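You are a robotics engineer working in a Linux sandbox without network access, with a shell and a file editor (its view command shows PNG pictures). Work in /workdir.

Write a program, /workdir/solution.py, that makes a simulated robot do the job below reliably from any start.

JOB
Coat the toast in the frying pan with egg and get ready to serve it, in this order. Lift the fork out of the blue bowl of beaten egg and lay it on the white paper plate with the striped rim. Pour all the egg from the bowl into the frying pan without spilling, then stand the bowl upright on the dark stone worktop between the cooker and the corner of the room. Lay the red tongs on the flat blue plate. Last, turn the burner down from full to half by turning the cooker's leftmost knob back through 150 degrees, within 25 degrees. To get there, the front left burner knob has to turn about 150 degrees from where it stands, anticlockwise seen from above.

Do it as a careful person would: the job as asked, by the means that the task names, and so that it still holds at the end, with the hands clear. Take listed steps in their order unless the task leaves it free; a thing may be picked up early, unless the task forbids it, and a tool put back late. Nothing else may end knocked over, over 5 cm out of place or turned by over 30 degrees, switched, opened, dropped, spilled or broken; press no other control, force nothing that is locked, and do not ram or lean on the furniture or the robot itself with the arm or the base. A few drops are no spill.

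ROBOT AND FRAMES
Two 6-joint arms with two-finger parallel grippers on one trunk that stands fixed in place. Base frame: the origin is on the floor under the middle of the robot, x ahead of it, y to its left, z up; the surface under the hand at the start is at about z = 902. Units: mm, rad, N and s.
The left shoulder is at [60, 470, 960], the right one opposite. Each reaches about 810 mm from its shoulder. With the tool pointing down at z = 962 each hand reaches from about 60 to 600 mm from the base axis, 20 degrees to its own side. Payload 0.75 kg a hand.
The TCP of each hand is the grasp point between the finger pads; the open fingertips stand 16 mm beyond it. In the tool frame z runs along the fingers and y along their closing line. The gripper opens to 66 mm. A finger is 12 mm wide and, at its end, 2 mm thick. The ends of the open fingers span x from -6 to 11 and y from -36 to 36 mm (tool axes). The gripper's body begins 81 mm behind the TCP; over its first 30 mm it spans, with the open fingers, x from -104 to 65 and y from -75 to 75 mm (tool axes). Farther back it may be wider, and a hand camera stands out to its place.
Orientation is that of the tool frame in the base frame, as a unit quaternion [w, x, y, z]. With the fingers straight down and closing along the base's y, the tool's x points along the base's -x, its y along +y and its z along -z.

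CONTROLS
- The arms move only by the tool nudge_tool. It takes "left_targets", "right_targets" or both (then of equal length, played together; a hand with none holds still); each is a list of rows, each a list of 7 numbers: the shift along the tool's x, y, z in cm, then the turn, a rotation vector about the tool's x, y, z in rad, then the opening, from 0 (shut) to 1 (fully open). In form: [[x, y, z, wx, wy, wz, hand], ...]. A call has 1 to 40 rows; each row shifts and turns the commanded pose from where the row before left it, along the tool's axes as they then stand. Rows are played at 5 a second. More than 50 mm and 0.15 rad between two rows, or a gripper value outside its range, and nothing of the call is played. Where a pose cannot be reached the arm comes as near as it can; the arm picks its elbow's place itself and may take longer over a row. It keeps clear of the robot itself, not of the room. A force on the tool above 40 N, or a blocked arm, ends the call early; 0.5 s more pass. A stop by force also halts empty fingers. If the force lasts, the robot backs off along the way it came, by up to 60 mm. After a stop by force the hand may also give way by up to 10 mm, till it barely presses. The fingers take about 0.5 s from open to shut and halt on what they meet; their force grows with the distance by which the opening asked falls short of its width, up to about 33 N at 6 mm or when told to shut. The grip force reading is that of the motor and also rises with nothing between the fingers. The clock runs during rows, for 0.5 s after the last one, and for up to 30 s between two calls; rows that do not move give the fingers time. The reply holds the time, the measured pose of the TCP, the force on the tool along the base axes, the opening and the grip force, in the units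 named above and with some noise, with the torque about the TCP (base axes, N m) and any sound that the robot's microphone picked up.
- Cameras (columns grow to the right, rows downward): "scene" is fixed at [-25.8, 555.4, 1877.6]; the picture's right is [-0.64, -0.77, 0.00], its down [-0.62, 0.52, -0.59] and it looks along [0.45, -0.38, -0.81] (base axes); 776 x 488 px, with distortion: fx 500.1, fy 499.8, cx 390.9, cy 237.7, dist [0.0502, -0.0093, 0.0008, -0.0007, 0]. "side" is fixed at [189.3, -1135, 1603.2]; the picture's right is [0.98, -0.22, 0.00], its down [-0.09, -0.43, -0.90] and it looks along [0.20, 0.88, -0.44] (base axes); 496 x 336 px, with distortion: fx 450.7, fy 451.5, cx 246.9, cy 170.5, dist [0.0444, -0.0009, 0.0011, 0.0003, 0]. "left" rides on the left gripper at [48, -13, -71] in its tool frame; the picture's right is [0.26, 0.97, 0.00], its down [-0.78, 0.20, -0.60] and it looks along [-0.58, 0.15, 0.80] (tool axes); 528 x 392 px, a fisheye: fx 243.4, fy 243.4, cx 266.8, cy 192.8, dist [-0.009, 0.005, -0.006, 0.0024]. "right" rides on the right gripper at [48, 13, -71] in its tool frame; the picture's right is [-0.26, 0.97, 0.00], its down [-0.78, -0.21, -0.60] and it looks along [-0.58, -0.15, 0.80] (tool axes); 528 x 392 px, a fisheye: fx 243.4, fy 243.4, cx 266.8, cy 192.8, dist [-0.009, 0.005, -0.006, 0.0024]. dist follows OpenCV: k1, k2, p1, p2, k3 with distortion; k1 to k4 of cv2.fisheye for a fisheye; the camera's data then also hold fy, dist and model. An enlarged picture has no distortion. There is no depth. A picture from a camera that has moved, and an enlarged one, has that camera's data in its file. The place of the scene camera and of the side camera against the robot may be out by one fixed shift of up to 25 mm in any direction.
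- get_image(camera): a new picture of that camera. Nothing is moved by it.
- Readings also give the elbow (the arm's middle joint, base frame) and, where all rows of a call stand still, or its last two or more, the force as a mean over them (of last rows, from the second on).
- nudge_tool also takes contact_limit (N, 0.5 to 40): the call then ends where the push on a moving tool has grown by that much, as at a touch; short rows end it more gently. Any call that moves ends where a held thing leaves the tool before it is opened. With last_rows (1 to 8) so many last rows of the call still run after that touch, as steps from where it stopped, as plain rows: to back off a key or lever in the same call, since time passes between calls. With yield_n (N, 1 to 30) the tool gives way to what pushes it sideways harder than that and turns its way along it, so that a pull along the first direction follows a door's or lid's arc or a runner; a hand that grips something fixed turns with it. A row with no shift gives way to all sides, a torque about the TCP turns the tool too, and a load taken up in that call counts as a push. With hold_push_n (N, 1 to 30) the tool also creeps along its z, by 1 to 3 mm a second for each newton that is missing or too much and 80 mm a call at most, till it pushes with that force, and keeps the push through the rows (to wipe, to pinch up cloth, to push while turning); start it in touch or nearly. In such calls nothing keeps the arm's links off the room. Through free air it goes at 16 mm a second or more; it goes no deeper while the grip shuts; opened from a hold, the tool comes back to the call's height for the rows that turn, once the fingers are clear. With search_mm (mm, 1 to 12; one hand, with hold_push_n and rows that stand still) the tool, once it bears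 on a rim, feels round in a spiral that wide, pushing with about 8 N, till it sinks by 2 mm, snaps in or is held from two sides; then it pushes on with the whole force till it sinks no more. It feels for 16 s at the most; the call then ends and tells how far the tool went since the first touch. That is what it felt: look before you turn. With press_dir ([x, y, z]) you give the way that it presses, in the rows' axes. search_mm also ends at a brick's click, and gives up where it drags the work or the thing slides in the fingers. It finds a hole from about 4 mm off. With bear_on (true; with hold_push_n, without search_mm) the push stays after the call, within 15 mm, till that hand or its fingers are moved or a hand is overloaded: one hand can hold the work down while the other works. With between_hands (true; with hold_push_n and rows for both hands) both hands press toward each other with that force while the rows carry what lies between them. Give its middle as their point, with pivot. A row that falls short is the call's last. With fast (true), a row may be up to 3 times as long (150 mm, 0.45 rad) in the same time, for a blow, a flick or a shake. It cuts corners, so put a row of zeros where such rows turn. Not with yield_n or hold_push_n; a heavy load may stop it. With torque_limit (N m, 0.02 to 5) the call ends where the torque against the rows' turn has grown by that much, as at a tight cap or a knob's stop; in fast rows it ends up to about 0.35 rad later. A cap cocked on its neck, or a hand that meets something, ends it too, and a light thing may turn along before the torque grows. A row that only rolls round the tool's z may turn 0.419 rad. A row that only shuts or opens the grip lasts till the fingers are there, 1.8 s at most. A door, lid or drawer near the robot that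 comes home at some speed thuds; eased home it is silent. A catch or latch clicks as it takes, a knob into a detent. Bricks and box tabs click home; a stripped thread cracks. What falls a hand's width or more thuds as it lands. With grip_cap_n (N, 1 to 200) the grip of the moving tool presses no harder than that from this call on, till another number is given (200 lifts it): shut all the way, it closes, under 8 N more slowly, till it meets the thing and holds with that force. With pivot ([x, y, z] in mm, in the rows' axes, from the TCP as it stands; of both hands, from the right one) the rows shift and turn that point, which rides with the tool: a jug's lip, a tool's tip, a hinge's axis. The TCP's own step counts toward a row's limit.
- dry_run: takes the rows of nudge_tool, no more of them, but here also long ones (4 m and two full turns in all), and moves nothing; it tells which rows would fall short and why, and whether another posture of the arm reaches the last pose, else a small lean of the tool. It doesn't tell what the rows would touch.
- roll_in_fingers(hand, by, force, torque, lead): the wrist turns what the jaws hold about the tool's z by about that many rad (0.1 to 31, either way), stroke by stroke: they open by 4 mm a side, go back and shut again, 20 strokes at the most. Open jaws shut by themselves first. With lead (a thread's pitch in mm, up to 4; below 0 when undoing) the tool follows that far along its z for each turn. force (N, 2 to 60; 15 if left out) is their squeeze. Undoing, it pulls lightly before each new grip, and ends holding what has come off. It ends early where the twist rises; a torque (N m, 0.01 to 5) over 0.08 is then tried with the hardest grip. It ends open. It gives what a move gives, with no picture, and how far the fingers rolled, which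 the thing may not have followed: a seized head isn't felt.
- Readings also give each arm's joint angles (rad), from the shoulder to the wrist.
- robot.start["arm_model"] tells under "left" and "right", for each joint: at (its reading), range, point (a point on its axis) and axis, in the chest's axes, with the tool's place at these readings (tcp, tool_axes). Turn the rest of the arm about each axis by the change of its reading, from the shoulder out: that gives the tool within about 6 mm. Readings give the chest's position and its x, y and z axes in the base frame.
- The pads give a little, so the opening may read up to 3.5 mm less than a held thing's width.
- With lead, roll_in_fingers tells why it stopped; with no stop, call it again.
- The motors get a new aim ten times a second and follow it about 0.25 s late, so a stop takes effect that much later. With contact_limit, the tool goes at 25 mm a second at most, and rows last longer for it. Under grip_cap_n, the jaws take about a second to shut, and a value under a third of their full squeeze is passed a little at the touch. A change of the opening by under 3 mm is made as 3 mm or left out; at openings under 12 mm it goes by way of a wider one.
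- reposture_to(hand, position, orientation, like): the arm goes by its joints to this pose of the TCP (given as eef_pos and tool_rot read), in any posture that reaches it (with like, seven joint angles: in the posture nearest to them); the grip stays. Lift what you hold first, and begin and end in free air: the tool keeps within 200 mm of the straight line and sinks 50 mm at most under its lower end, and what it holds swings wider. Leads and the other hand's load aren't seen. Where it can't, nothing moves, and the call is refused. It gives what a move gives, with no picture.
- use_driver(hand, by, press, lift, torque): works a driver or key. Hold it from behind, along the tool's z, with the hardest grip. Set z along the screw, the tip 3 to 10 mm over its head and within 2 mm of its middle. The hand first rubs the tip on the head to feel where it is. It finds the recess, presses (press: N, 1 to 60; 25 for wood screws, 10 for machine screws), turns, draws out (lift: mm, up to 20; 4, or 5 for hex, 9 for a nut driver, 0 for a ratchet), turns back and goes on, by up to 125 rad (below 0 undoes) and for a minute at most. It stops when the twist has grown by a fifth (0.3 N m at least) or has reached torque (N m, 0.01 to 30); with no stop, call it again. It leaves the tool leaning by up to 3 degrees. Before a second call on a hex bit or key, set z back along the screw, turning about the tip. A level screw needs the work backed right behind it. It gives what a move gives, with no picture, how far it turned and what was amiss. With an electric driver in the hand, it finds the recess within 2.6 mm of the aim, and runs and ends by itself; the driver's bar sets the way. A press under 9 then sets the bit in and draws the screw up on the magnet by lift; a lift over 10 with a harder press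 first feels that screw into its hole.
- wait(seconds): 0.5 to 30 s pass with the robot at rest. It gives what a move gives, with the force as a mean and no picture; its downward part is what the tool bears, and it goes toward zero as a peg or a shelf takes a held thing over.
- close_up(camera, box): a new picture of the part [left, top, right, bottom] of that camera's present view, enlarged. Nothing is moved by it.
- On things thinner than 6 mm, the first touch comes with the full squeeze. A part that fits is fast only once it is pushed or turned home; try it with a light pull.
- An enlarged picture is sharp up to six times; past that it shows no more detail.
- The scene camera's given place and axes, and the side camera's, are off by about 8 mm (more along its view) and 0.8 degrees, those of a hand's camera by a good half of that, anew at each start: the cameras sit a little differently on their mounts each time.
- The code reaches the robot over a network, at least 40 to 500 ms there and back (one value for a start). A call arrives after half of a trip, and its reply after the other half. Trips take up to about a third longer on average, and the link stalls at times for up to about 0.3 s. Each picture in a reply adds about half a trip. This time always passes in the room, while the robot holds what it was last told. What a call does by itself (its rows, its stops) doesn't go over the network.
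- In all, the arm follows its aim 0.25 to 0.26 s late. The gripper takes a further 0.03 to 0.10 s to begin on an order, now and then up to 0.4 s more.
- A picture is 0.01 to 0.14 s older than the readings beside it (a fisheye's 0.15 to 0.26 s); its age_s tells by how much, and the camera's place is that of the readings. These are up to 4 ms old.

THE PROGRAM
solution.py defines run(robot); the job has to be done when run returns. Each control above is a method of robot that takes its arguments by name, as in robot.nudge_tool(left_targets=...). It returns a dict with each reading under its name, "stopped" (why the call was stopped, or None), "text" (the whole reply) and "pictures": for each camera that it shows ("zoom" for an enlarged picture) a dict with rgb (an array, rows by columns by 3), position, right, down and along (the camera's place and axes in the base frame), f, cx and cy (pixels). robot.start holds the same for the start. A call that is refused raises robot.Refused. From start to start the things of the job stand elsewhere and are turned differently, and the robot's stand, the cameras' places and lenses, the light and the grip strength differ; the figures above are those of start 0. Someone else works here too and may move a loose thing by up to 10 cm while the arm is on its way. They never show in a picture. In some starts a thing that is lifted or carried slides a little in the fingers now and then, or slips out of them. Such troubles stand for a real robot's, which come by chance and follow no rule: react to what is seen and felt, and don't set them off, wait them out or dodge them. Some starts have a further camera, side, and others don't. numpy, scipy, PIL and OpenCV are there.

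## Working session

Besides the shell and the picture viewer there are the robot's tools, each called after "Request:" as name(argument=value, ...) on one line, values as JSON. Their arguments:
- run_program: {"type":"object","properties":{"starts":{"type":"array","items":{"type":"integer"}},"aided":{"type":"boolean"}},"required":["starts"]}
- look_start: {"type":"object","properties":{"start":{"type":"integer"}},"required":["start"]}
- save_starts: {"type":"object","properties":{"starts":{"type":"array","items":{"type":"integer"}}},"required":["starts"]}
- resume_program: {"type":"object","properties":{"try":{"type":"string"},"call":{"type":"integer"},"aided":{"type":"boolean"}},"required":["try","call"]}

Start 0 reads:
t: 0.0
left_eef_pos: [299.2, 292.9, 1213.2]
left_tool_rot: [-0.003, 0.0, 1.0, 0.002]
left_ft_force: [0.8, -0.3, 0.9]
left_wrist_torque: [0.06, 0.03, 0.01]
left_width: 65.9
left_gripper_force: 0.0
left_joint angles: [0.637, -0.068, 0.0, 1.117, 0.0, 2.101, 0.637]
left_elbow: [90.9, 446.9, 1262.9]
right_eef_pos: [300.3, -470.1, 1158.4]
right_tool_rot: [-0.004, -0.002, 1.0, -0.001]
right_ft_force: [0.1, 0.4, -1.1]
right_wrist_torque: [-0.05, -0.03, 0.0]
right_width: 65.9
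right_gripper_force: 0.0
right_joint angles: [0.0, -0.337, 0.0, 1.585, -0.002, 1.901, -0.003]
right_elbow: [17.1, -470.0, 1263.1]
chest position: [-0.0, -0.1, 959.9]
chest axes: [[1.0, 0.0, 0.0], [0.0, 1.0, 0.0], [0.0, 0.0, 1.0]]
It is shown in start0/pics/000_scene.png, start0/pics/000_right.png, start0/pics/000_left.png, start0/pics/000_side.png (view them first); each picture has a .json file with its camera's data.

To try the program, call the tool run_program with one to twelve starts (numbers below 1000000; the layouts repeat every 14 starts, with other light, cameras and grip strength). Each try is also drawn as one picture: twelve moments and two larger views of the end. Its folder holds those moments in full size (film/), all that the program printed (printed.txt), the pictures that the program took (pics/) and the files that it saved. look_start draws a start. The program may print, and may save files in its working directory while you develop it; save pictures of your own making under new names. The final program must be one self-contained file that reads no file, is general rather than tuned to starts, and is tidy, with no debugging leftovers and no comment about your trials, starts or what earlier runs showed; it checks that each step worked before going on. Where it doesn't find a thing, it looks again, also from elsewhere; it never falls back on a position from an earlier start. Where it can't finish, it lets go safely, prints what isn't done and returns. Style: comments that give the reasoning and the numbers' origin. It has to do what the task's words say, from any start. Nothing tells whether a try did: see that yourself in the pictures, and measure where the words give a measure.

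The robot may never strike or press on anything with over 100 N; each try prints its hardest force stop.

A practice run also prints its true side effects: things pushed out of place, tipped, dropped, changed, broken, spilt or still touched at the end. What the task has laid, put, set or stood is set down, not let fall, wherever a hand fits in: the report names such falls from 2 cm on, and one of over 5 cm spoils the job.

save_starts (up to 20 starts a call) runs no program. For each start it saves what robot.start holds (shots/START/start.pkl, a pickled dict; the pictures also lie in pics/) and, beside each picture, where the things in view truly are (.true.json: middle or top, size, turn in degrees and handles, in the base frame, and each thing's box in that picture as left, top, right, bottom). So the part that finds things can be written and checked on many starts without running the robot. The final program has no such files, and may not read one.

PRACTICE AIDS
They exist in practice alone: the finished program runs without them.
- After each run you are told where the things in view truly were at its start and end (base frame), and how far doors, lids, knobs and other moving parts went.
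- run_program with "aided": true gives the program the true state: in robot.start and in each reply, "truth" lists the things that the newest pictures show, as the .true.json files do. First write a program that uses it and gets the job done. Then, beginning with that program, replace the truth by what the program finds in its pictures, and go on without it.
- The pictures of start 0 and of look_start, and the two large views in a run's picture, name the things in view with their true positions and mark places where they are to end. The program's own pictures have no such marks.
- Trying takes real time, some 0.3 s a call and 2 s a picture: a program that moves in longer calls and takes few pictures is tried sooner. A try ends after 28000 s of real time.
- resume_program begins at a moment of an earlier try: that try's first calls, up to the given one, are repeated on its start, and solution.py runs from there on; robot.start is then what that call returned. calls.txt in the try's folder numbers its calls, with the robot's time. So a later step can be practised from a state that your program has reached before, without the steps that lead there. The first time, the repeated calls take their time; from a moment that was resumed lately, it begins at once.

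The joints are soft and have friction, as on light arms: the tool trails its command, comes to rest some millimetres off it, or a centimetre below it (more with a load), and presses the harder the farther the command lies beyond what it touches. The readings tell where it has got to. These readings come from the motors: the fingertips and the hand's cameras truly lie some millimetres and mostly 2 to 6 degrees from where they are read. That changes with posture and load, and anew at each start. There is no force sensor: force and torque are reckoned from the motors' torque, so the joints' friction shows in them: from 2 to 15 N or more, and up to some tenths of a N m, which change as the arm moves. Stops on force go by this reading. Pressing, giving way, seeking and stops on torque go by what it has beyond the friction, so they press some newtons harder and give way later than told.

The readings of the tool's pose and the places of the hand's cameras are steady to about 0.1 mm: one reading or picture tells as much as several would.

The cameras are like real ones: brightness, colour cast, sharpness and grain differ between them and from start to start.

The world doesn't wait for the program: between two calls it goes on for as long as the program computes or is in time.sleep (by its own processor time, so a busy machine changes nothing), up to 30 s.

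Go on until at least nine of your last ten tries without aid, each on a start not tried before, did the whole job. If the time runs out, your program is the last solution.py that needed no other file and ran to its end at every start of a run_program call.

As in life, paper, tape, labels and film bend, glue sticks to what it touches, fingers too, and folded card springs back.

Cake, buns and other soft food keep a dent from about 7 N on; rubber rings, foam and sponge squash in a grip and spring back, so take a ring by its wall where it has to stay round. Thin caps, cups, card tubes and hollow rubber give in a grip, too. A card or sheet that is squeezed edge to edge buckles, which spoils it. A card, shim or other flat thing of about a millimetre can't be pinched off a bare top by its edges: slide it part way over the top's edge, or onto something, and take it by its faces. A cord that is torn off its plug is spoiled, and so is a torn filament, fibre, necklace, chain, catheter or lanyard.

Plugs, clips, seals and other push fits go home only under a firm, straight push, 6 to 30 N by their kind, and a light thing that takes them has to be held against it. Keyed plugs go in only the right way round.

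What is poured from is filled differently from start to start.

```bash
cd /workdir; ls -laR . | head -50; cat start0/pics/*.json; nproc; free -g; python3 -c "import cv2, scipy, numpy; print(cv2.__version__, scipy.__version__, numpy.__version__)"
```

```text
.:
total 16
drwxr-xr-x  4 agent agent 4096 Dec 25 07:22 .
drwxr-xr-x 22 root  root  4096 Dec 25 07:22 ..
drwxr-xr-x  2 agent agent 4096 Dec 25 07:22 pics
drwxr-xr-x  3 agent agent 4096 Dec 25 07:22 start0

./pics:
total 8
drwxr-xr-x 2 agent agent 4096 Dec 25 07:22 .
drwxr-xr-x 4 agent agent 4096 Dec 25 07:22 ..

./start0:
total 12
drwxr-xr-x 3 agent agent 4096 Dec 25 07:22 .
drwxr-xr-x 4 agent agent 4096 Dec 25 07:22 ..
drwxr-xr-x 2 agent agent 4096 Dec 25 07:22 pics

./start0/pics:
total 1524
drwxr-xr-x 2 agent agent   4096 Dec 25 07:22 .
drwxr-xr-x 3 agent agent   4096 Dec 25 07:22 ..
-rw-r--r-- 1 agent agent    269 Jan  1  1970 000_left.json
-rw-r--r-- 1 agent agent 325880 Jan  1  1970 000_left.png
-rw-r--r-- 1 agent agent    272 Jan  1  1970 000_right.json
-rw-r--r-- 1 agent agent 299736 Jan  1  1970 000_right.png
-rw-r--r-- 1 agent agent    273 Jan  1  1970 000_scene.json
-rw-r--r-- 1 agent agent 626614 Jan  1  1970 000_scene.png
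-rw-r--r-- 1 agent agent    275 Jan  1  1970 000_side.json
-rw-r--r-- 1 agent agent 274950 Jan  1  1970 000_side.png
{"position": [252.0, 280.2, 1285.8], "right": [-0.2536, 0.9673, 0.0057], "down": [0.7795, 0.2008, 0.5933], "along": [0.5728, 0.1549, -0.805], "f": 243.4, "cx": 266.8, "cy": 192.8, "fy": 243.4, "dist": [-0.009, 0.005, -0.006, 0.0024], "model": "fisheye", "age_s": 0.176}{"position": [252.9, -456.9, 1230.0], "right": [0.2556, 0.9668, -0.0024], "down": [0.7801, -0.2047, 0.5912], "along": [0.571, -0.1529, -0.8066], "f": 243.4, "cx": 266.8, "cy": 192.8, "fy": 243.4, "dist": [-0.009, 0.005, -0.006, 0.0024], "model": "fisheye", "age_s": 0.185}{"position": [-25.8, 555.4, 1877.6], "right": [-0.641, -0.7675, 0.0], "down": [-0.622, 0.5195, -0.5858], "along": [0.4496, -0.3756, -0.8104], "f": 500.1, "cx": 390.9, "cy": 237.7, "fy": 499.8, "dist": [0.0502, -0.0093, 0.0008, -0.0007, 0], "model": "radial", "age_s": 0.07}{"position": [189.3, -1135.0, 1603.2], "right": [0.9761, -0.2173, 0.0], "down": [-0.0947, -0.4256, -0.8999], "along": [0.1956, 0.8784, -0.436], "f": 450.7, "cx": 246.9, "cy": 170.5, "fy": 451.5, "dist": [0.0444, -0.0009, 0.0011, 0.0003, 0], "model": "radial", "age_s": 0.084}2
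               total        used        free      shared  buff/cache   available
Mem:               3           0           3           0           0           3
Swap:              0           0           0
4.12.0 1.16.1 2.3.5
```

View /workdir/start0/pics/000_scene.png

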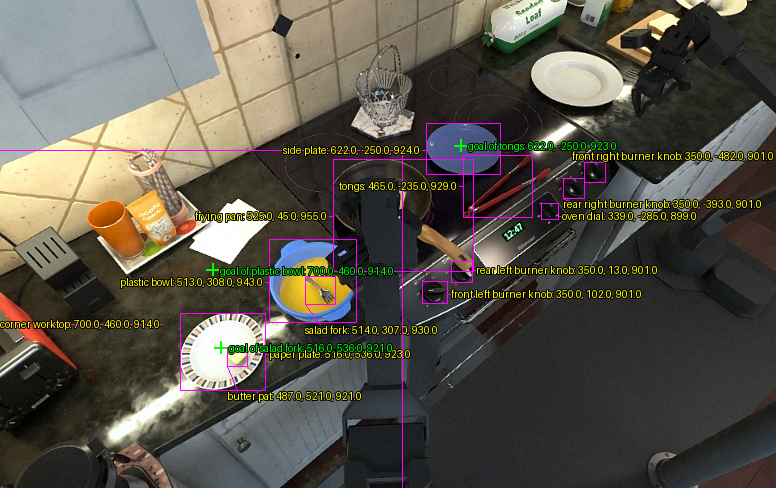

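View /workdir/start0/pics/000_right.png

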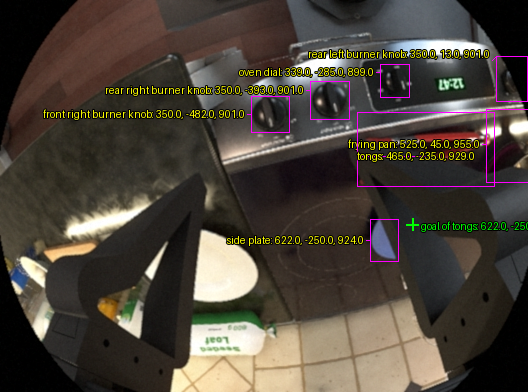

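View /workdir/start0/pics/000_left.png

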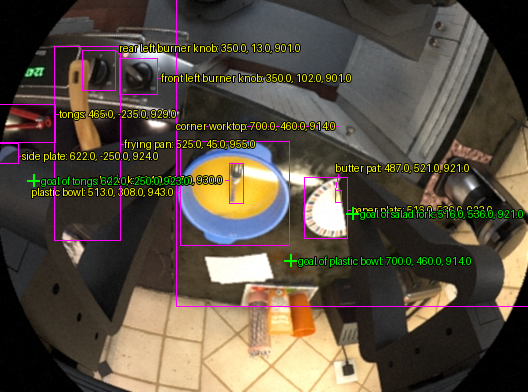

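View /workdir/start0/pics/000_side.png

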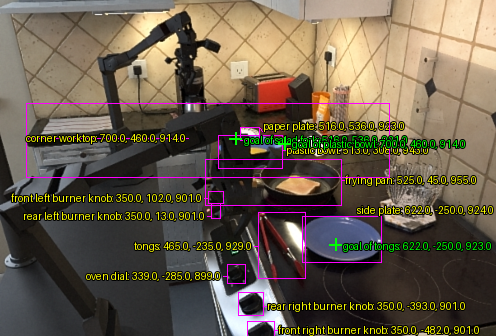

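Request:
save_starts(starts=[0,1,2,3,4,5,6,7,8,9,10,11,12,13])

```text
shots/0: start.pkl, pics/000_scene.true.json, pics/000_right.true.json, pics/000_left.true.json, pics/000_side.true.json
shots/1: start.pkl, pics/000_scene.true.json, pics/000_right.true.json, pics/000_left.true.json, pics/000_side.true.json
shots/2: start.pkl, pics/000_scene.true.json, pics/000_right.true.json, pics/000_left.true.json, pics/000_side.true.json
shots/3: start.pkl, pics/000_scene.true.json, pics/000_right.true.json, pics/000_left.true.json, pics/000_side.true.json
shots/4: start.pkl, pics/000_scene.true.json, pics/000_right.true.json, pics/000_left.true.json, pics/000_side.true.json
shots/5: start.pkl, pics/000_scene.true.json, pics/000_right.true.json, pics/000_left.true.json, pics/000_side.true.json
shots/6: start.pkl, pics/000_scene.true.json, pics/000_right.true.json, pics/000_left.true.json, pics/000_side.true.json
shots/7: start.pkl, pics/000_scene.true.json, pics/000_right.true.json, pics/000_left.true.json, pics/000_side.true.json
shots/8: start.pkl, pics/000_scene.true.json, pics/000_right.true.json, pics/000_left.true.json, pics/000_side.true.json
shots/9: start.pkl, pics/000_scene.true.json, pics/000_right.true.json, pics/000_left.true.json, pics/000_side.true.json
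shots/10: start.pkl, pics/000_scene.true.json, pics/000_right.true.json, pics/000_left.true.json, pics/000_side.true.json
shots/11: start.pkl, pics/000_scene.true.json, pics/000_right.true.json, pics/000_left.true.json, pics/000_side.true.json
shots/12: start.pkl, pics/000_scene.true.json, pics/000_right.true.json, pics/000_left.true.json, pics/000_side.true.json
shots/13: start.pkl, pics/000_scene.true.json, pics/000_right.true.json, pics/000_left.true.json, pics/000_side.true.json
```

```bash
cd /workdir; ls -R shots/0; cat shots/0/pics/000_scene.true.json; echo; python3 -c "
import pickle
d=pickle.load(open('shots/0/start.pkl','rb'))
for k,v in d.items():
    if k=='pictures':
        for c,p in v.items(): print(c,{a:(b if a!='rgb' else b.shape) for a,b in p.items()})
    else: print(k,':',v)
"
```

```text
shots/0:
pics
start.pkl

shots/0/pics:
000_left.json
000_left.png
000_left.true.json
000_right.json
000_right.png
000_right.true.json
000_scene.json
000_scene.png
000_scene.true.json
000_side.json
000_side.png
000_side.true.json
{"time_s": 0.0, "things": [{"name": "salad fork", "centre": [514.0, 307.0, 930.0], "size": [136.0, 22.0, 24.0], "yaw": -175.0, "tilt": 0, "foot_top_z": [917.0, 942.0], "box": [305, 276, 335, 304]}, {"name": "paper plate", "centre": [516.0, 536.0, 923.0], "size": [166.0, 162.0, 17.0], "yaw": -8.0, "tilt": 0, "foot_top_z": [914.0, 931.0], "box": [180, 313, 265, 390]}, {"name": "plastic bowl", "centre": [513.0, 308.0, 943.0], "size": [228.0, 176.0, 58.0], "yaw": 175.0, "tilt": 0, "foot_top_z": [914.0, 972.0], "box": [269, 239, 356, 322]}, {"name": "frying pan", "centre": [525.0, 45.0, 955.0], "size": [418.0, 244.0, 81.0], "yaw": -179.0, "tilt": 0, "foot_top_z": [914.0, 995.0], "handles": [[390.0, 41.0, 985.0]], "box": [333, 159, 473, 271]}, {"name":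 "corner worktop", "top": [700.0, 460.0, 914.0], "size": [520.0, 540.0], "yaw": -90.0, "box": [-21, 150, 402, 497]}, {"name": "tongs", "centre": [465.0, -235.0, 929.0], "size": [269.0, 45.0, 30.0], "yaw": -90.0, "tilt": 0, "foot_top_z": [914.0, 944.0], "handles": [[450.0, -203.0, 929.0]], "box": [463, 155, 532, 217]}, {"name": "side plate", "centre": [622.0, -250.0, 924.0], "size": [200.0, 197.0, 20.0], "yaw": 94.0, "tilt": 0, "foot_top_z": [914.0, 934.0], "box": [426, 123, 500, 174]}, {"name": "front left burner knob", "centre": [350.0, 102.0, 901.0], "handles": [[346.0, 102.0, 910.0]], "moves": "turns", "axis": [0.42, 0.0, -0.91], "pivot": [355.0, 102.0, 891.0], "now": 300.0, "shut_open": [0.0, 300.0], "box": [422, 281, 447, 303]}, {"name": "front right burner knob", "centre": [350.0, -482.0, 901.0], "handles": [[346.0, -482.0, 910.0]], "moves": "turns", "axis": [0.42, 0.0, -0.91], "pivot": [355.0, -482.0, 891.0], "now": 0.0, "shut_open": [0.0, 300.0], "box": [584, 162, 605, 182]}, {"name": "rear right burner knob", "centre": [350.0, -393.0, 901.0], "handles": [[346.0, -393.0, 910.0]], "moves": "turns", "axis": [0.42, 0.0, -0.91], "pivot": [355.0, -393.0, 891.0], "now": 0.0, "shut_open": [0.0, 300.0], "box": [563, 178, 584, 198]}, {"name": "oven dial", "centre": [339.0, -285.0, 899.0], "handles": [[336.0, -285.0, 905.0]], "moves": "turns", "axis": [0.42, 0.0, -0.91], "pivot": [345.0, -285.0, 886.0], "now": 0.0, "shut_open": [0.0, 280.0], "box": [541, 203, 558, 219]}, {"name": "butter pat", "centre": [487.0, 521.0, 921.0], "corners": [[503.0, 511.0, 921.0], [498.0, 537.0, 921.0], [471.0, 531.0, 921.0], [476.0, 506.0, 921.0]], "top_z": 925.0, "box": [227, 347, 247, 366]}, {"name": "rear left burner knob", "centre": [350.0, 13.0, 901.0], "handles": [[346.0, 13.0, 910.0]],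 "moves": "turns", "axis": [0.42, 0.0, -0.91], "pivot": [355.0, 13.0, 891.0], "now": 0.0, "shut_open": [0.0, 300.0], "box": [451, 261, 472, 282]}]}
stopped : None
text : t: 0.0
left_eef_pos: [299.2, 292.9, 1213.2]
left_tool_rot: [-0.003, 0.0, 1.0, 0.002]
left_ft_force: [0.8, -0.3, 0.9]
left_wrist_torque: [0.06, 0.03, 0.01]
left_width: 65.9
left_gripper_force: 0.0
left_joint angles: [0.637, -0.068, 0.0, 1.117, 0.0, 2.101, 0.637]
left_elbow: [90.9, 446.9, 1262.9]
right_eef_pos: [300.3, -470.1, 1158.4]
right_tool_rot: [-0.004, -0.002, 1.0, -0.001]
right_ft_force: [0.1, 0.4, -1.1]
right_wrist_torque: [-0.05, -0.03, 0.0]
right_width: 65.9
right_gripper_force: 0.0
right_joint angles: [0.0, -0.337, 0.0, 1.585, -0.002, 1.901, -0.003]
right_elbow: [17.1, -470.0, 1263.1]
chest position: [-0.0, -0.1, 959.9]
chest axes: [[1.0, 0.0, 0.0], [0.0, 1.0, 0.0], [0.0, 0.0, 1.0]]
t : 0.0
left_eef_pos : [299.2, 292.9, 1213.2]
left_tool_rot : [-0.003, 0.0, 1.0, 0.002]
left_ft_force : [0.8, -0.3, 0.9]
left_wrist_torque : [0.06, 0.03, 0.01]
left_width : 65.9
left_gripper_force : 0.0
left_joint angles : [0.637, -0.068, 0.0, 1.117, 0.0, 2.101, 0.637]
left_elbow : [90.9, 446.9, 1262.9]
right_eef_pos : [300.3, -470.1, 1158.4]
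right_tool_rot : [-0.004, -0.002, 1.0, -0.001]
right_ft_force : [0.1, 0.4, -1.1]
right_wrist_torque : [-0.05, -0.03, 0.0]
right_width : 65.9
right_gripper_force : 0.0
right_joint angles : [0.0, -0.337, 0.0, 1.585, -0.002, 1.901, -0.003]
right_elbow : [17.1, -470.0, 1263.1]
chest position : [-0.0, -0.1, 959.9]
chest axes : [[1.0, 0.0, 0.0], [0.0, 1.0, 0.0], [0.0, 0.0, 1.0]]
scene {'position': array([ -25.8,  555.4, 1877.6]), 'right': array([-0.641 , -0.7675,  0.    ]), 'down': array([-0.622 ,  0.5195, -0.5858]), 'along': array([ 0.4496, -0.3756, -0.8104]), 'f': 500.1, 'cx': 390.9, 'cy': 237.7, 'fy': 499.8, 'dist': array([ 0.0502, -0.0093,  0.0008, -0.0007,  0.    ]), 'model': 'radial', 'age_s': 0.07, 'rgb': (488, 776, 3)}
right {'position': array([ 252.9, -456.9, 1230. ]), 'right': array([ 0.2556,  0.9668, -0.0024]), 'down': array([ 0.7801, -0.2047,  0.5912]), 'along': array([ 0.571 , -0.1529, -0.8066]), 'f': 243.4, 'cx': 266.8, 'cy': 192.8, 'fy': 243.4, 'dist': array([-0.009 ,  0.005 , -0.006 ,  0.0024]), 'model': 'fisheye', 'age_s': 0.185, 'rgb': (392, 528, 3)}
left {'position': array([ 252. ,  280.2, 1285.8]), 'right': array([-0.2536,  0.9673,  0.0057]), 'down': array([0.7795, 0.2008, 0.5933]), 'along': array([ 0.5728,  0.1549, -0.805 ]), 'f': 243.4, 'cx': 266.8, 'cy': 192.8, 'fy': 243.4, 'dist': array([-0.009 ,  0.005 , -0.006 ,  0.0024]), 'model': 'fisheye', 'age_s': 0.176, 'rgb': (392, 528, 3)}
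side {'position': array([  189.3, -1135. ,  1603.2]), 'right': array([ 0.9761, -0.2173,  0.    ]), 'down': array([-0.0947, -0.4256, -0.8999]), 'along': array([ 0.1956,  0.8784, -0.436 ]), 'f': 450.7, 'cx': 246.9, 'cy': 170.5, 'fy': 451.5, 'dist': array([ 0.0444, -0.0009,  0.0011,  0.0003,  0.    ]), 'model': 'radial', 'age_s': 0.084, 'rgb': (336, 496, 3)}
arm_model : {'left': {'at': [0.63722, -0.06789, 0.0, 1.11631, 0.00035, 2.10068, 0.63652], 'range': [[-3.05433, 3.05433], [-1.81514, 1.22173], [0.0, 0.0], [0.03491, 3.10669], [-3.05433, 3.05433], [-1.8326, 2.19911], [-3.05433, 3.05433]], 'point': [[60.0, 470.0, -48.0], [60.0, 470.0, 0.0], [60.0, 470.0, 0.0], [91.4, 446.8, 303.3], [230.7, 343.6, 403.1], [300.4, 292.1, 453.0], [299.7, 292.5, 348.3]], 'axis': [[0.0, 0.0, -1.0], [0.595, 0.8038, 0.0], [0.0, 0.0, 0.0], [0.595, 0.8038, 0.0], [-0.6966, 0.5156, -0.499], [0.5951, 0.8037, -0.0003], [0.0061, -0.0042, 1.0]], 'slides': [False, False, False, False, False, False, False], 'tcp': [299.2, 292.9, 253.3], 'tool_axes': [[-1.0, 0.0001, 0.0053], [0.0001, 1.0, 0.0042], [-0.0053, 0.0042, -1.0]]}, 'right': {'at': [0.00035, -0.33598, 0.0, 1.58424, -0.00105, 1.90154, -0.00367], 'range': [[-3.05433, 3.05433], [-1.81514, 1.22173], [0.0, 0.0], [0.03491, 3.10669], [-3.05433, 3.05433], [-1.8326, 2.19911], [-3.05433, 3.05433]], 'point': [[60.0, -470.0, -48.1], [60.0, -470.0, 0.0], [60.0, -470.0, 0.0], [17.3, -470.0, 302.9], [207.0, -470.0, 366.3], [301.8, -469.9, 398.0], [301.0, -470.0, 293.2]], 'axis': [[0.0, 0.0, 1.0], [-0.0003, 1.0, 0.0], [0.0, 0.0, 0.0], [-0.0003, 1.0, 0.0], [0.9484, 0.0003, 0.3171], [0.0, 1.0, -0.0009], [-0.008, -0.0009, -1.0]], 'slides': [False, False, False, False, False, False, False], 'tcp': [300.3, -470.1, 198.2], 'tool_axes': [[-1.0, -0.0029, 0.0072], [-0.0029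, 1.0, -0.0009], [-0.0072, -0.0009, -1.0]]}}
```

```bash
cd /workdir; cat > tr.py <<'E'
import json,pickle,glob,sys
for s in range(14):
    th={}
    for f in sorted(glob.glob(f'shots/{s}/pics/*.true.json')):
        for t in json.load(open(f))['things']: th[t['name']]=t
    d=pickle.load(open(f'shots/{s}/start.pkl','rb'))
    print('--',s,d['left_eef_pos'],d['right_eef_pos'],d['chest position'],list(d['pictures']),d['pictures']['scene']['position'],d['pictures']['scene']['along'])
    for n in ['salad fork','paper plate','butter pat','plastic bowl','frying pan','corner worktop','tongs','side plate','front left burner knob','front right burner knob']:
        t=th.get(n)
        if t: print('  ',n,{k:v for k,v in t.items() if k in('centre','top','size','yaw','tilt','handles','axis','now')})
    print('   other',set(th)-set(['salad fork','paper plate','butter pat','plastic bowl','frying pan','corner worktop','tongs','side plate','front left burner knob','front right burner knob']))
E
python3 tr.py
```

```text
-- 0 [299.2, 292.9, 1213.2] [300.3, -470.1, 1158.4] [-0.0, -0.1, 959.9] ['scene', 'right', 'left', 'side'] [ -25.8  555.4 1877.6] [ 0.4496 -0.3756 -0.8104]
   salad fork {'centre': [514.0, 307.0, 930.0], 'size': [136.0, 22.0, 24.0], 'yaw': -175.0, 'tilt': 0}
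   paper plate {'centre': [516.0, 536.0, 923.0], 'size': [166.0, 162.0, 17.0], 'yaw': -8.0, 'tilt': 0}
   butter pat {'centre': [487.0, 521.0, 921.0]}
   plastic bowl {'centre': [513.0, 308.0, 943.0], 'size': [228.0, 176.0, 58.0], 'yaw': 175.0, 'tilt': 0}
   frying pan {'centre': [525.0, 45.0, 955.0], 'size': [418.0, 244.0, 81.0], 'yaw': -179.0, 'tilt': 0, 'handles': [[390.0, 41.0, 985.0]]}
   corner worktop {'top': [700.0, 460.0, 914.0], 'size': [520.0, 540.0], 'yaw': -90.0}
   tongs {'centre': [465.0, -235.0, 929.0], 'size': [269.0, 45.0, 30.0], 'yaw': -90.0, 'tilt': 0, 'handles': [[450.0, -203.0, 929.0]]}
   side plate {'centre': [622.0, -250.0, 924.0], 'size': [200.0, 197.0, 20.0], 'yaw': 94.0, 'tilt': 0}
   front left burner knob {'centre': [350.0, 102.0, 901.0], 'handles': [[346.0, 102.0, 910.0]], 'axis': [0.42, 0.0, -0.91], 'now': 300.0}
   front right burner knob {'centre': [350.0, -482.0, 901.0], 'handles': [[346.0, -482.0, 910.0]], 'axis': [0.42, 0.0, -0.91], 'now': 0.0}
   other {'oven dial', 'rear right burner knob', 'rear left burner knob'}
-- 1 [270.8, 229.3, 1211.7] [300.1, -469.8, 1158.3] [0.0, 0.1, 959.8] ['scene', 'right', 'left', 'side'] [ 375.3 -650.  1762.4] [-0.0337  0.6217 -0.7825]
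   salad fork {'centre': [514.0, 267.0, 930.0], 'size': [136.0, 22.0, 24.0], 'yaw': -6.0, 'tilt': 0}
   paper plate {'centre': [555.0, 573.0, 923.0], 'size': [166.0, 162.0, 17.0], 'yaw': 144.0, 'tilt': 0}
   plastic bowl {'centre': [515.0, 266.0, 943.0], 'size': [228.0, 176.0, 58.0], 'yaw': -16.0, 'tilt': 0}
   frying pan {'centre': [466.0, 25.0, 955.0], 'size': [418.0, 244.0, 81.0], 'yaw': 155.0, 'tilt': 0, 'handles': [[343.0, 81.0, 985.0]]}
   corner worktop {'top': [650.0, 410.0, 914.0], 'size': [520.0, 540.0], 'yaw': -90.0}
   tongs {'centre': [415.0, -285.0, 929.0], 'size': [269.0, 45.0, 30.0], 'yaw': -90.0, 'tilt': 0, 'handles': [[400.0, -253.0, 929.0]]}
   side plate {'centre': [570.0, -270.0, 924.0], 'size': [200.0, 197.0, 20.0], 'yaw': -90.0, 'tilt': 0}
   front left burner knob {'centre': [300.0, 52.0, 901.0], 'handles': [[296.0, 52.0, 910.0]], 'axis': [0.42, 0.0, -0.91], 'now': 300.0}
   front right burner knob {'centre': [300.0, -532.0, 901.0], 'handles': [[296.0, -532.0, 910.0]], 'axis': [0.42, 0.0, -0.91], 'now': 0.0}
   other {'oven dial', 'rear right burner knob', 'rear left burner knob'}
-- 2 [294.3, 199.1, 1211.3] [300.4, -470.3, 1158.5] [-0.0, -0.1, 960.0] ['scene', 'right', 'left', 'side'] [ 191.3 -526.4 1850.8] [ 0.2236  0.5557 -0.8008]
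   salad fork {'centre': [514.0, 267.0, 930.0], 'size': [136.0, 22.0, 24.0], 'yaw': -6.0, 'tilt': 0}
   paper plate {'centre': [459.0, 484.0, 923.0], 'size': [166.0, 162.0, 17.0], 'yaw': -175.0, 'tilt': 0}
   plastic bowl {'centre': [515.0, 266.0, 943.0], 'size': [228.0, 176.0, 58.0], 'yaw': -16.0, 'tilt': 0}
   frying pan {'centre': [466.0, 25.0, 955.0], 'size': [418.0, 244.0, 81.0], 'yaw': 155.0, 'tilt': 0, 'handles': [[343.0, 81.0, 985.0]]}
   corner worktop {'top': [650.0, 410.0, 914.0], 'size': [520.0, 540.0], 'yaw': -90.0}
   tongs {'centre': [415.0, -285.0, 929.0], 'size': [269.0, 45.0, 30.0], 'yaw': -90.0, 'tilt': 0, 'handles': [[400.0, -253.0, 929.0]]}
   side plate {'centre': [581.0, -330.0, 924.0], 'size': [200.0, 197.0, 20.0], 'yaw': -9.0, 'tilt': 0}
   front left burner knob {'centre': [300.0, 52.0, 901.0], 'handles': [[296.0, 52.0, 910.0]], 'axis': [0.42, 0.0, -0.91], 'now': 300.0}
   front right burner knob {'centre': [300.0, -532.0, 901.0], 'handles': [[296.0, -532.0, 910.0]], 'axis': [0.42, 0.0, -0.91], 'now': 0.0}
   other {'oven dial', 'buttered toast', 'rear right burner knob', 'rear left burner knob'}
-- 3 [249.7, 148.6, 1209.8] [300.2, -470.6, 1158.5] [-0.2, -0.1, 959.9] ['scene', 'right', 'left', 'side'] [ 180.6 -412.6 1911.8] [ 0.3001  0.4388 -0.847 ]
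   salad fork {'centre': [564.0, 267.0, 930.0], 'size': [136.0, 22.0, 24.0], 'yaw': -6.0, 'tilt': 0}
   paper plate {'centre': [536.0, 539.0, 923.0], 'size': [166.0, 162.0, 17.0], 'yaw': 93.0, 'tilt': 0}
   plastic bowl {'centre': [565.0, 266.0, 943.0], 'size': [228.0, 176.0, 58.0], 'yaw': -16.0, 'tilt': 0}
   frying pan {'centre': [516.0, 25.0, 955.0], 'size': [418.0, 244.0, 81.0], 'yaw': 155.0, 'tilt': 0, 'handles': [[393.0, 81.0, 985.0]]}
   corner worktop {'top': [700.0, 410.0, 914.0], 'size': [520.0, 540.0], 'yaw': -90.0}
   tongs {'centre': [465.0, -285.0, 929.0], 'size': [269.0, 45.0, 30.0], 'yaw': -90.0, 'tilt': 0, 'handles': [[450.0, -253.0, 929.0]]}
   side plate {'centre': [608.0, -330.0, 924.0], 'size': [200.0, 197.0, 20.0], 'yaw': -93.0, 'tilt': 0}
   front left burner knob {'centre': [350.0, 52.0, 901.0], 'handles': [[346.0, 52.0, 910.0]], 'axis': [0.42, 0.0, -0.91], 'now': 300.0}
   front right burner knob {'centre': [350.0, -532.0, 901.0], 'handles': [[346.0, -532.0, 910.0]], 'axis': [0.42, 0.0, -0.91], 'now': 0.0}
   other {'oven dial', 'rear right burner knob', 'rear left burner knob'}
-- 4 [296.6, 195.0, 1211.9] [300.4, -470.1, 1158.2] [0.1, -0.2, 960.2] ['scene', 'right', 'left', 'side'] [ 271.  -574.  1818.9] [ 0.1664  0.598  -0.784 ]
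   salad fork {'centre': [564.0, 267.0, 930.0], 'size': [136.0, 22.0, 24.0], 'yaw': -6.0, 'tilt': 0}
   paper plate {'centre': [584.0, 514.0, 923.0], 'size': [166.0, 162.0, 17.0], 'yaw': 0.0, 'tilt': 0}
   plastic bowl {'centre': [565.0, 266.0, 943.0], 'size': [228.0, 176.0, 58.0], 'yaw': -16.0, 'tilt': 0}
   frying pan {'centre': [516.0, 25.0, 955.0], 'size': [418.0, 244.0, 81.0], 'yaw': 155.0, 'tilt': 0, 'handles': [[393.0, 81.0, 985.0]]}
   corner worktop {'top': [700.0, 410.0, 914.0], 'size': [520.0, 540.0], 'yaw': -90.0}
   tongs {'centre': [465.0, -285.0, 929.0], 'size': [269.0, 45.0, 30.0], 'yaw': -90.0, 'tilt': 0, 'handles': [[450.0, -253.0, 929.0]]}
   side plate {'centre': [618.0, -324.0, 924.0], 'size': [200.0, 197.0, 20.0], 'yaw': -95.0, 'tilt': 0}
   front left burner knob {'centre': [350.0, 52.0, 901.0], 'handles': [[346.0, 52.0, 910.0]], 'axis': [0.42, 0.0, -0.91], 'now': 300.0}
   front right burner knob {'centre': [350.0, -532.0, 901.0], 'handles': [[346.0, -532.0, 910.0]], 'axis': [0.42, 0.0, -0.91], 'now': 0.0}
   other {'oven dial', 'rear right burner knob', 'rear left burner knob'}
-- 5 [248.1, 150.9, 1211.0] [300.5, -469.9, 1158.6] [-0.0, 0.1, 959.9] ['scene', 'right', 'left', 'side'] [ 458.6 -703.1 1724.9] [-0.075   0.6654 -0.7427]
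   salad fork {'centre': [564.0, 267.0, 930.0], 'size': [136.0, 22.0, 24.0], 'yaw': -6.0, 'tilt': 0}
   paper plate {'centre': [533.0, 519.0, 923.0], 'size': [166.0, 162.0, 17.0], 'yaw': 72.0, 'tilt': 0}
   plastic bowl {'centre': [565.0, 266.0, 943.0], 'size': [228.0, 176.0, 58.0], 'yaw': -16.0, 'tilt': 0}
   frying pan {'centre': [516.0, 25.0, 955.0], 'size': [418.0, 244.0, 81.0], 'yaw': 155.0, 'tilt': 0, 'handles': [[393.0, 81.0, 985.0]]}
   corner worktop {'top': [700.0, 410.0, 914.0], 'size': [520.0, 540.0], 'yaw': -90.0}
   tongs {'centre': [465.0, -285.0, 929.0], 'size': [269.0, 45.0, 30.0], 'yaw': -90.0, 'tilt': 0, 'handles': [[450.0, -253.0, 929.0]]}
   side plate {'centre': [620.0, -270.0, 924.0], 'size': [200.0, 197.0, 20.0], 'yaw': -90.0, 'tilt': 0}
   front left burner knob {'centre': [350.0, 52.0, 901.0], 'handles': [[346.0, 52.0, 910.0]], 'axis': [0.42, 0.0, -0.91], 'now': 300.0}
   front right burner knob {'centre': [350.0, -532.0, 901.0], 'handles': [[346.0, -532.0, 910.0]], 'axis': [0.42, 0.0, -0.91], 'now': 0.0}
   other {'oven dial', 'rear right burner knob', 'rear left burner knob'}
-- 6 [274.7, 224.0, 1212.4] [300.5, -470.2, 1158.2] [-0.0, 0.2, 959.8] ['scene', 'right', 'left', 'side'] [ 200.7 -630.2 1738.6] [ 0.1678  0.6439 -0.7465]
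   salad fork {'centre': [514.0, 267.0, 930.0], 'size': [136.0, 22.0, 24.0], 'yaw': -6.0, 'tilt': 0}
   paper plate {'centre': [549.0, 593.0, 923.0], 'size': [166.0, 162.0, 17.0], 'yaw': 30.0, 'tilt': 0}
   plastic bowl {'centre': [515.0, 266.0, 943.0], 'size': [228.0, 176.0, 58.0], 'yaw': -16.0, 'tilt': 0}
   frying pan {'centre': [466.0, 25.0, 955.0], 'size': [418.0, 244.0, 81.0], 'yaw': 155.0, 'tilt': 0, 'handles': [[343.0, 81.0, 985.0]]}
   corner worktop {'top': [650.0, 410.0, 914.0], 'size': [520.0, 540.0], 'yaw': -90.0}
   tongs {'centre': [415.0, -285.0, 929.0], 'size': [269.0, 45.0, 30.0], 'yaw': -90.0, 'tilt': 0, 'handles': [[400.0, -253.0, 929.0]]}
   side plate {'centre': [570.0, -270.0, 924.0], 'size': [200.0, 197.0, 20.0], 'yaw': -90.0, 'tilt': 0}
   front left burner knob {'centre': [300.0, 52.0, 901.0], 'handles': [[296.0, 52.0, 910.0]], 'axis': [0.42, 0.0, -0.91], 'now': 300.0}
   front right burner knob {'centre': [300.0, -532.0, 901.0], 'handles': [[296.0, -532.0, 910.0]], 'axis': [0.42, 0.0, -0.91], 'now': 0.0}
   other {'oven dial', 'rear right burner knob', 'rear left burner knob'}
-- 7 [280.0, 217.7, 1212.1] [300.9, -470.0, 1158.3] [-0.1, -0.2, 960.0] ['scene', 'right', 'left', 'side'] [ 470.4 -797.8 1577.7] [-0.0222  0.7829 -0.6218]
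   salad fork {'centre': [564.0, 267.0, 930.0], 'size': [136.0, 22.0, 24.0], 'yaw': -6.0, 'tilt': 0}
   paper plate {'centre': [525.0, 502.0, 923.0], 'size': [166.0, 162.0, 17.0], 'yaw': -70.0, 'tilt': 0}
   plastic bowl {'centre': [565.0, 266.0, 943.0], 'size': [228.0, 176.0, 58.0], 'yaw': -16.0, 'tilt': 0}
   frying pan {'centre': [516.0, 25.0, 955.0], 'size': [418.0, 244.0, 81.0], 'yaw': 155.0, 'tilt': 0, 'handles': [[393.0, 81.0, 985.0]]}
   corner worktop {'top': [700.0, 410.0, 914.0], 'size': [520.0, 540.0], 'yaw': -90.0}
   tongs {'centre': [465.0, -285.0, 929.0], 'size': [269.0, 45.0, 30.0], 'yaw': -90.0, 'tilt': 0, 'handles': [[450.0, -253.0, 929.0]]}
   side plate {'centre': [629.0, -314.0, 924.0], 'size': [200.0, 197.0, 20.0], 'yaw': -103.0, 'tilt': 0}
   front left burner knob {'centre': [350.0, 52.0, 901.0], 'handles': [[346.0, 52.0, 910.0]], 'axis': [0.42, 0.0, -0.91], 'now': 300.0}
   front right burner knob {'centre': [350.0, -532.0, 901.0], 'handles': [[346.0, -532.0, 910.0]], 'axis': [0.42, 0.0, -0.91], 'now': 0.0}
   other {'oven dial', 'rear right burner knob', 'rear left burner knob'}
-- 8 [307.0, 285.4, 1211.9] [300.4, -470.2, 1158.7] [0.0, 0.1, 960.0] ['scene', 'right', 'left', 'side'] [ 330.6 -624.2 1799. ] [ 0.0829  0.641  -0.7631]
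   salad fork {'centre': [564.0, 317.0, 930.0], 'size': [136.0, 22.0, 24.0], 'yaw': -6.0, 'tilt': 0}
   paper plate {'centre': [612.0, 586.0, 923.0], 'size': [166.0, 162.0, 17.0], 'yaw': -14.0, 'tilt': 0}
   plastic bowl {'centre': [565.0, 316.0, 943.0], 'size': [228.0, 176.0, 58.0], 'yaw': -16.0, 'tilt': 0}
   frying pan {'centre': [516.0, 75.0, 955.0], 'size': [418.0, 244.0, 81.0], 'yaw': 155.0, 'tilt': 0, 'handles': [[393.0, 131.0, 985.0]]}
   corner worktop {'top': [700.0, 460.0, 914.0], 'size': [520.0, 540.0], 'yaw': -90.0}
   tongs {'centre': [465.0, -235.0, 929.0], 'size': [269.0, 45.0, 30.0], 'yaw': -90.0, 'tilt': 0, 'handles': [[450.0, -203.0, 929.0]]}
   side plate {'centre': [620.0, -220.0, 924.0], 'size': [200.0, 197.0, 20.0], 'yaw': -90.0, 'tilt': 0}
   front left burner knob {'centre': [350.0, 102.0, 901.0], 'handles': [[346.0, 102.0, 910.0]], 'axis': [0.42, 0.0, -0.91], 'now': 300.0}
   front right burner knob {'centre': [350.0, -482.0, 901.0], 'handles': [[346.0, -482.0, 910.0]], 'axis': [0.42, 0.0, -0.91], 'now': 0.0}
   other {'oven dial', 'rear right burner knob', 'rear left burner knob'}
-- 9 [250.1, 147.3, 1210.4] [300.1, -470.4, 1158.3] [0.0, -0.1, 960.0] ['scene', 'right', 'left', 'side'] [ 318.1 -512.8 1887.2] [ 0.1044  0.513  -0.852 ]
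   salad fork {'centre': [564.0, 267.0, 930.0], 'size': [136.0, 22.0, 24.0], 'yaw': -6.0, 'tilt': 0}
   paper plate {'centre': [603.0, 486.0, 923.0], 'size': [166.0, 162.0, 17.0], 'yaw': -175.0, 'tilt': 0}
   plastic bowl {'centre': [565.0, 266.0, 943.0], 'size': [228.0, 176.0, 58.0], 'yaw': -16.0, 'tilt': 0}
   frying pan {'centre': [516.0, 25.0, 955.0], 'size': [418.0, 244.0, 81.0], 'yaw': 155.0, 'tilt': 0, 'handles': [[393.0, 81.0, 985.0]]}
   corner worktop {'top': [700.0, 410.0, 914.0], 'size': [520.0, 540.0], 'yaw': -90.0}
   tongs {'centre': [465.0, -285.0, 929.0], 'size': [269.0, 45.0, 30.0], 'yaw': -90.0, 'tilt': 0, 'handles': [[450.0, -253.0, 929.0]]}
   side plate {'centre': [620.0, -326.0, 924.0], 'size': [200.0, 197.0, 20.0], 'yaw': -104.0, 'tilt': 0}
   front left burner knob {'centre': [350.0, 52.0, 901.0], 'handles': [[346.0, 52.0, 910.0]], 'axis': [0.42, 0.0, -0.91], 'now': 300.0}
   front right burner knob {'centre': [350.0, -532.0, 901.0], 'handles': [[346.0, -532.0, 910.0]], 'axis': [0.42, 0.0, -0.91], 'now': 0.0}
   other {'oven dial', 'rear right burner knob', 'rear left burner knob'}
-- 10 [297.6, 192.5, 1211.9] [300.4, -469.8, 1158.2] [-0.1, -0.0, 960.1] ['scene', 'right', 'left', 'side'] [ 235.6 -524.7 1851.3] [ 0.1324  0.5634 -0.8155]
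   salad fork {'centre': [514.0, 267.0, 930.0], 'size': [136.0, 22.0, 24.0], 'yaw': -6.0, 'tilt': 0}
   paper plate {'centre': [480.0, 516.0, 923.0], 'size': [166.0, 162.0, 17.0], 'yaw': 158.0, 'tilt': 0}
   plastic bowl {'centre': [515.0, 266.0, 943.0], 'size': [228.0, 176.0, 58.0], 'yaw': -16.0, 'tilt': 0}
   frying pan {'centre': [466.0, 25.0, 955.0], 'size': [418.0, 244.0, 81.0], 'yaw': 155.0, 'tilt': 0, 'handles': [[343.0, 81.0, 985.0]]}
   corner worktop {'top': [650.0, 410.0, 914.0], 'size': [520.0, 540.0], 'yaw': -90.0}
   tongs {'centre': [415.0, -285.0, 929.0], 'size': [269.0, 45.0, 30.0], 'yaw': -90.0, 'tilt': 0, 'handles': [[400.0, -253.0, 929.0]]}
   side plate {'centre': [554.0, -302.0, 924.0], 'size': [200.0, 197.0, 20.0], 'yaw': 93.0, 'tilt': 0}
   front left burner knob {'centre': [300.0, 52.0, 901.0], 'handles': [[296.0, 52.0, 910.0]], 'axis': [0.42, 0.0, -0.91], 'now': 300.0}
   front right burner knob {'centre': [300.0, -532.0, 901.0], 'handles': [[296.0, -532.0, 910.0]], 'axis': [0.42, 0.0, -0.91], 'now': 0.0}
   other {'oven dial', 'buttered toast', 'rear right burner knob', 'rear left burner knob'}
-- 11 [303.2, 288.5, 1212.1] [300.3, -470.6, 1158.3] [-0.1, 0.3, 960.1] ['scene', 'right', 'left', 'side'] [ 325.5 -559.6 1853.7] [ 0.0249  0.5627 -0.8263]
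   salad fork {'centre': [514.0, 317.0, 930.0], 'size': [136.0, 22.0, 24.0], 'yaw': -6.0, 'tilt': 0}
   paper plate {'centre': [586.0, 622.0, 923.0], 'size': [166.0, 162.0, 17.0], 'yaw': 5.0, 'tilt': 0}
   plastic bowl {'centre': [515.0, 316.0, 943.0], 'size': [228.0, 176.0, 58.0], 'yaw': -16.0, 'tilt': 0}
   frying pan {'centre': [466.0, 75.0, 955.0], 'size': [418.0, 244.0, 81.0], 'yaw': 155.0, 'tilt': 0, 'handles': [[343.0, 131.0, 985.0]]}
   corner worktop {'top': [650.0, 460.0, 914.0], 'size': [520.0, 540.0], 'yaw': -90.0}
   tongs {'centre': [415.0, -235.0, 929.0], 'size': [269.0, 45.0, 30.0], 'yaw': -90.0, 'tilt': 0, 'handles': [[400.0, -203.0, 929.0]]}
   side plate {'centre': [583.0, -255.0, 924.0], 'size': [200.0, 197.0, 20.0], 'yaw': 176.0, 'tilt': 0}
   front left burner knob {'centre': [300.0, 102.0, 901.0], 'handles': [[296.0, 102.0, 910.0]], 'axis': [0.42, 0.0, -0.91], 'now': 300.0}
   front right burner knob {'centre': [300.0, -482.0, 901.0], 'handles': [[296.0, -482.0, 910.0]], 'axis': [0.42, 0.0, -0.91], 'now': 0.0}
   other {'oven dial', 'dinner plate', 'buttered toast', 'rear right burner knob', 'rear left burner knob'}
-- 12 [294.6, 197.8, 1211.1] [300.5, -470.3, 1158.8] [-0.1, 0.1, 959.8] ['scene', 'right', 'left', 'side'] [ 402.2 -648.2 1794. ] [-0.0093  0.6313 -0.7755]
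   salad fork {'centre': [564.0, 317.0, 930.0], 'size': [136.0, 22.0, 24.0], 'yaw': -6.0, 'tilt': 0}
   paper plate {'centre': [625.0, 598.0, 923.0], 'size': [166.0, 162.0, 17.0], 'yaw': 61.0, 'tilt': 0}
   plastic bowl {'centre': [565.0, 316.0, 943.0], 'size': [228.0, 176.0, 58.0], 'yaw': -16.0, 'tilt': 0}
   frying pan {'centre': [516.0, 75.0, 955.0], 'size': [418.0, 244.0, 81.0], 'yaw': 155.0, 'tilt': 0, 'handles': [[393.0, 131.0, 985.0]]}
   corner worktop {'top': [700.0, 460.0, 914.0], 'size': [520.0, 540.0], 'yaw': -90.0}
   tongs {'centre': [465.0, -235.0, 929.0], 'size': [269.0, 45.0, 30.0], 'yaw': -90.0, 'tilt': 0, 'handles': [[450.0, -203.0, 929.0]]}
   side plate {'centre': [614.0, -281.0, 924.0], 'size': [200.0, 197.0, 20.0], 'yaw': -179.0, 'tilt': 0}
   front left burner knob {'centre': [350.0, 102.0, 901.0], 'handles': [[346.0, 102.0, 910.0]], 'axis': [0.42, 0.0, -0.91], 'now': 300.0}
   front right burner knob {'centre': [350.0, -482.0, 901.0], 'handles': [[346.0, -482.0, 910.0]], 'axis': [0.42, 0.0, -0.91], 'now': 0.0}
   other {'oven dial', 'buttered toast', 'rear right burner knob', 'rear left burner knob'}
-- 13 [271.1, 228.8, 1212.0] [300.7, -469.9, 1158.6] [-0.1, -0.1, 960.0] ['scene', 'right', 'left', 'side'] [ 330.8 -657.2 1757.6] [ 0.1013  0.6463 -0.7563]
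   salad fork {'centre': [564.0, 267.0, 930.0], 'size': [136.0, 22.0, 24.0], 'yaw': -6.0, 'tilt': 0}
   paper plate {'centre': [614.0, 600.0, 923.0], 'size': [166.0, 162.0, 17.0], 'yaw': -176.0, 'tilt': 0}
   plastic bowl {'centre': [565.0, 266.0, 943.0], 'size': [228.0, 176.0, 58.0], 'yaw': -16.0, 'tilt': 0}
   frying pan {'centre': [516.0, 25.0, 955.0], 'size': [418.0, 244.0, 81.0], 'yaw': 155.0, 'tilt': 0, 'handles': [[393.0, 81.0, 985.0]]}
   corner worktop {'top': [700.0, 410.0, 914.0], 'size': [520.0, 540.0], 'yaw': -90.0}
   tongs {'centre': [465.0, -285.0, 929.0], 'size': [269.0, 45.0, 30.0], 'yaw': -90.0, 'tilt': 0, 'handles': [[450.0, -253.0, 929.0]]}
   side plate {'centre': [642.0, -341.0, 924.0], 'size': [200.0, 197.0, 20.0], 'yaw': 88.0, 'tilt': 0}
   front left burner knob {'centre': [350.0, 52.0, 901.0], 'handles': [[346.0, 52.0, 910.0]], 'axis': [0.42, 0.0, -0.91], 'now': 300.0}
   front right burner knob {'centre': [350.0, -532.0, 901.0], 'handles': [[346.0, -532.0, 910.0]], 'axis': [0.42, 0.0, -0.91], 'now': 0.0}
   other {'oven dial', 'rear right burner knob', 'rear left burner knob'}
```

```bash
cd /workdir; python3 -c "
import cv2,numpy as np
for k in range(4):
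    ims=[cv2.imread(f'shots/{s}/pics/000_scene.png') for s in range(4*k,min(4*k+4,14))]
    print([i.shape for i in ims])
    while len(ims)<4: ims.append(ims[0]*0)
    ims=[cv2.resize(i,(776,488)) for i in ims]
    cv2.imwrite(f'/tmp/m{k}.png',np.vstack([np.hstack(ims[:2]),np.hstack(ims[2:])]))
"
```

```text
[(488, 776, 3), (488, 776, 3), (488, 776, 3), (488, 776, 3)]
[(488, 776, 3), (488, 776, 3), (488, 776, 3), (488, 776, 3)]
[(488, 776, 3), (488, 776, 3), (488, 776, 3), (488, 776, 3)]
[(488, 776, 3), (488, 776, 3)]
```

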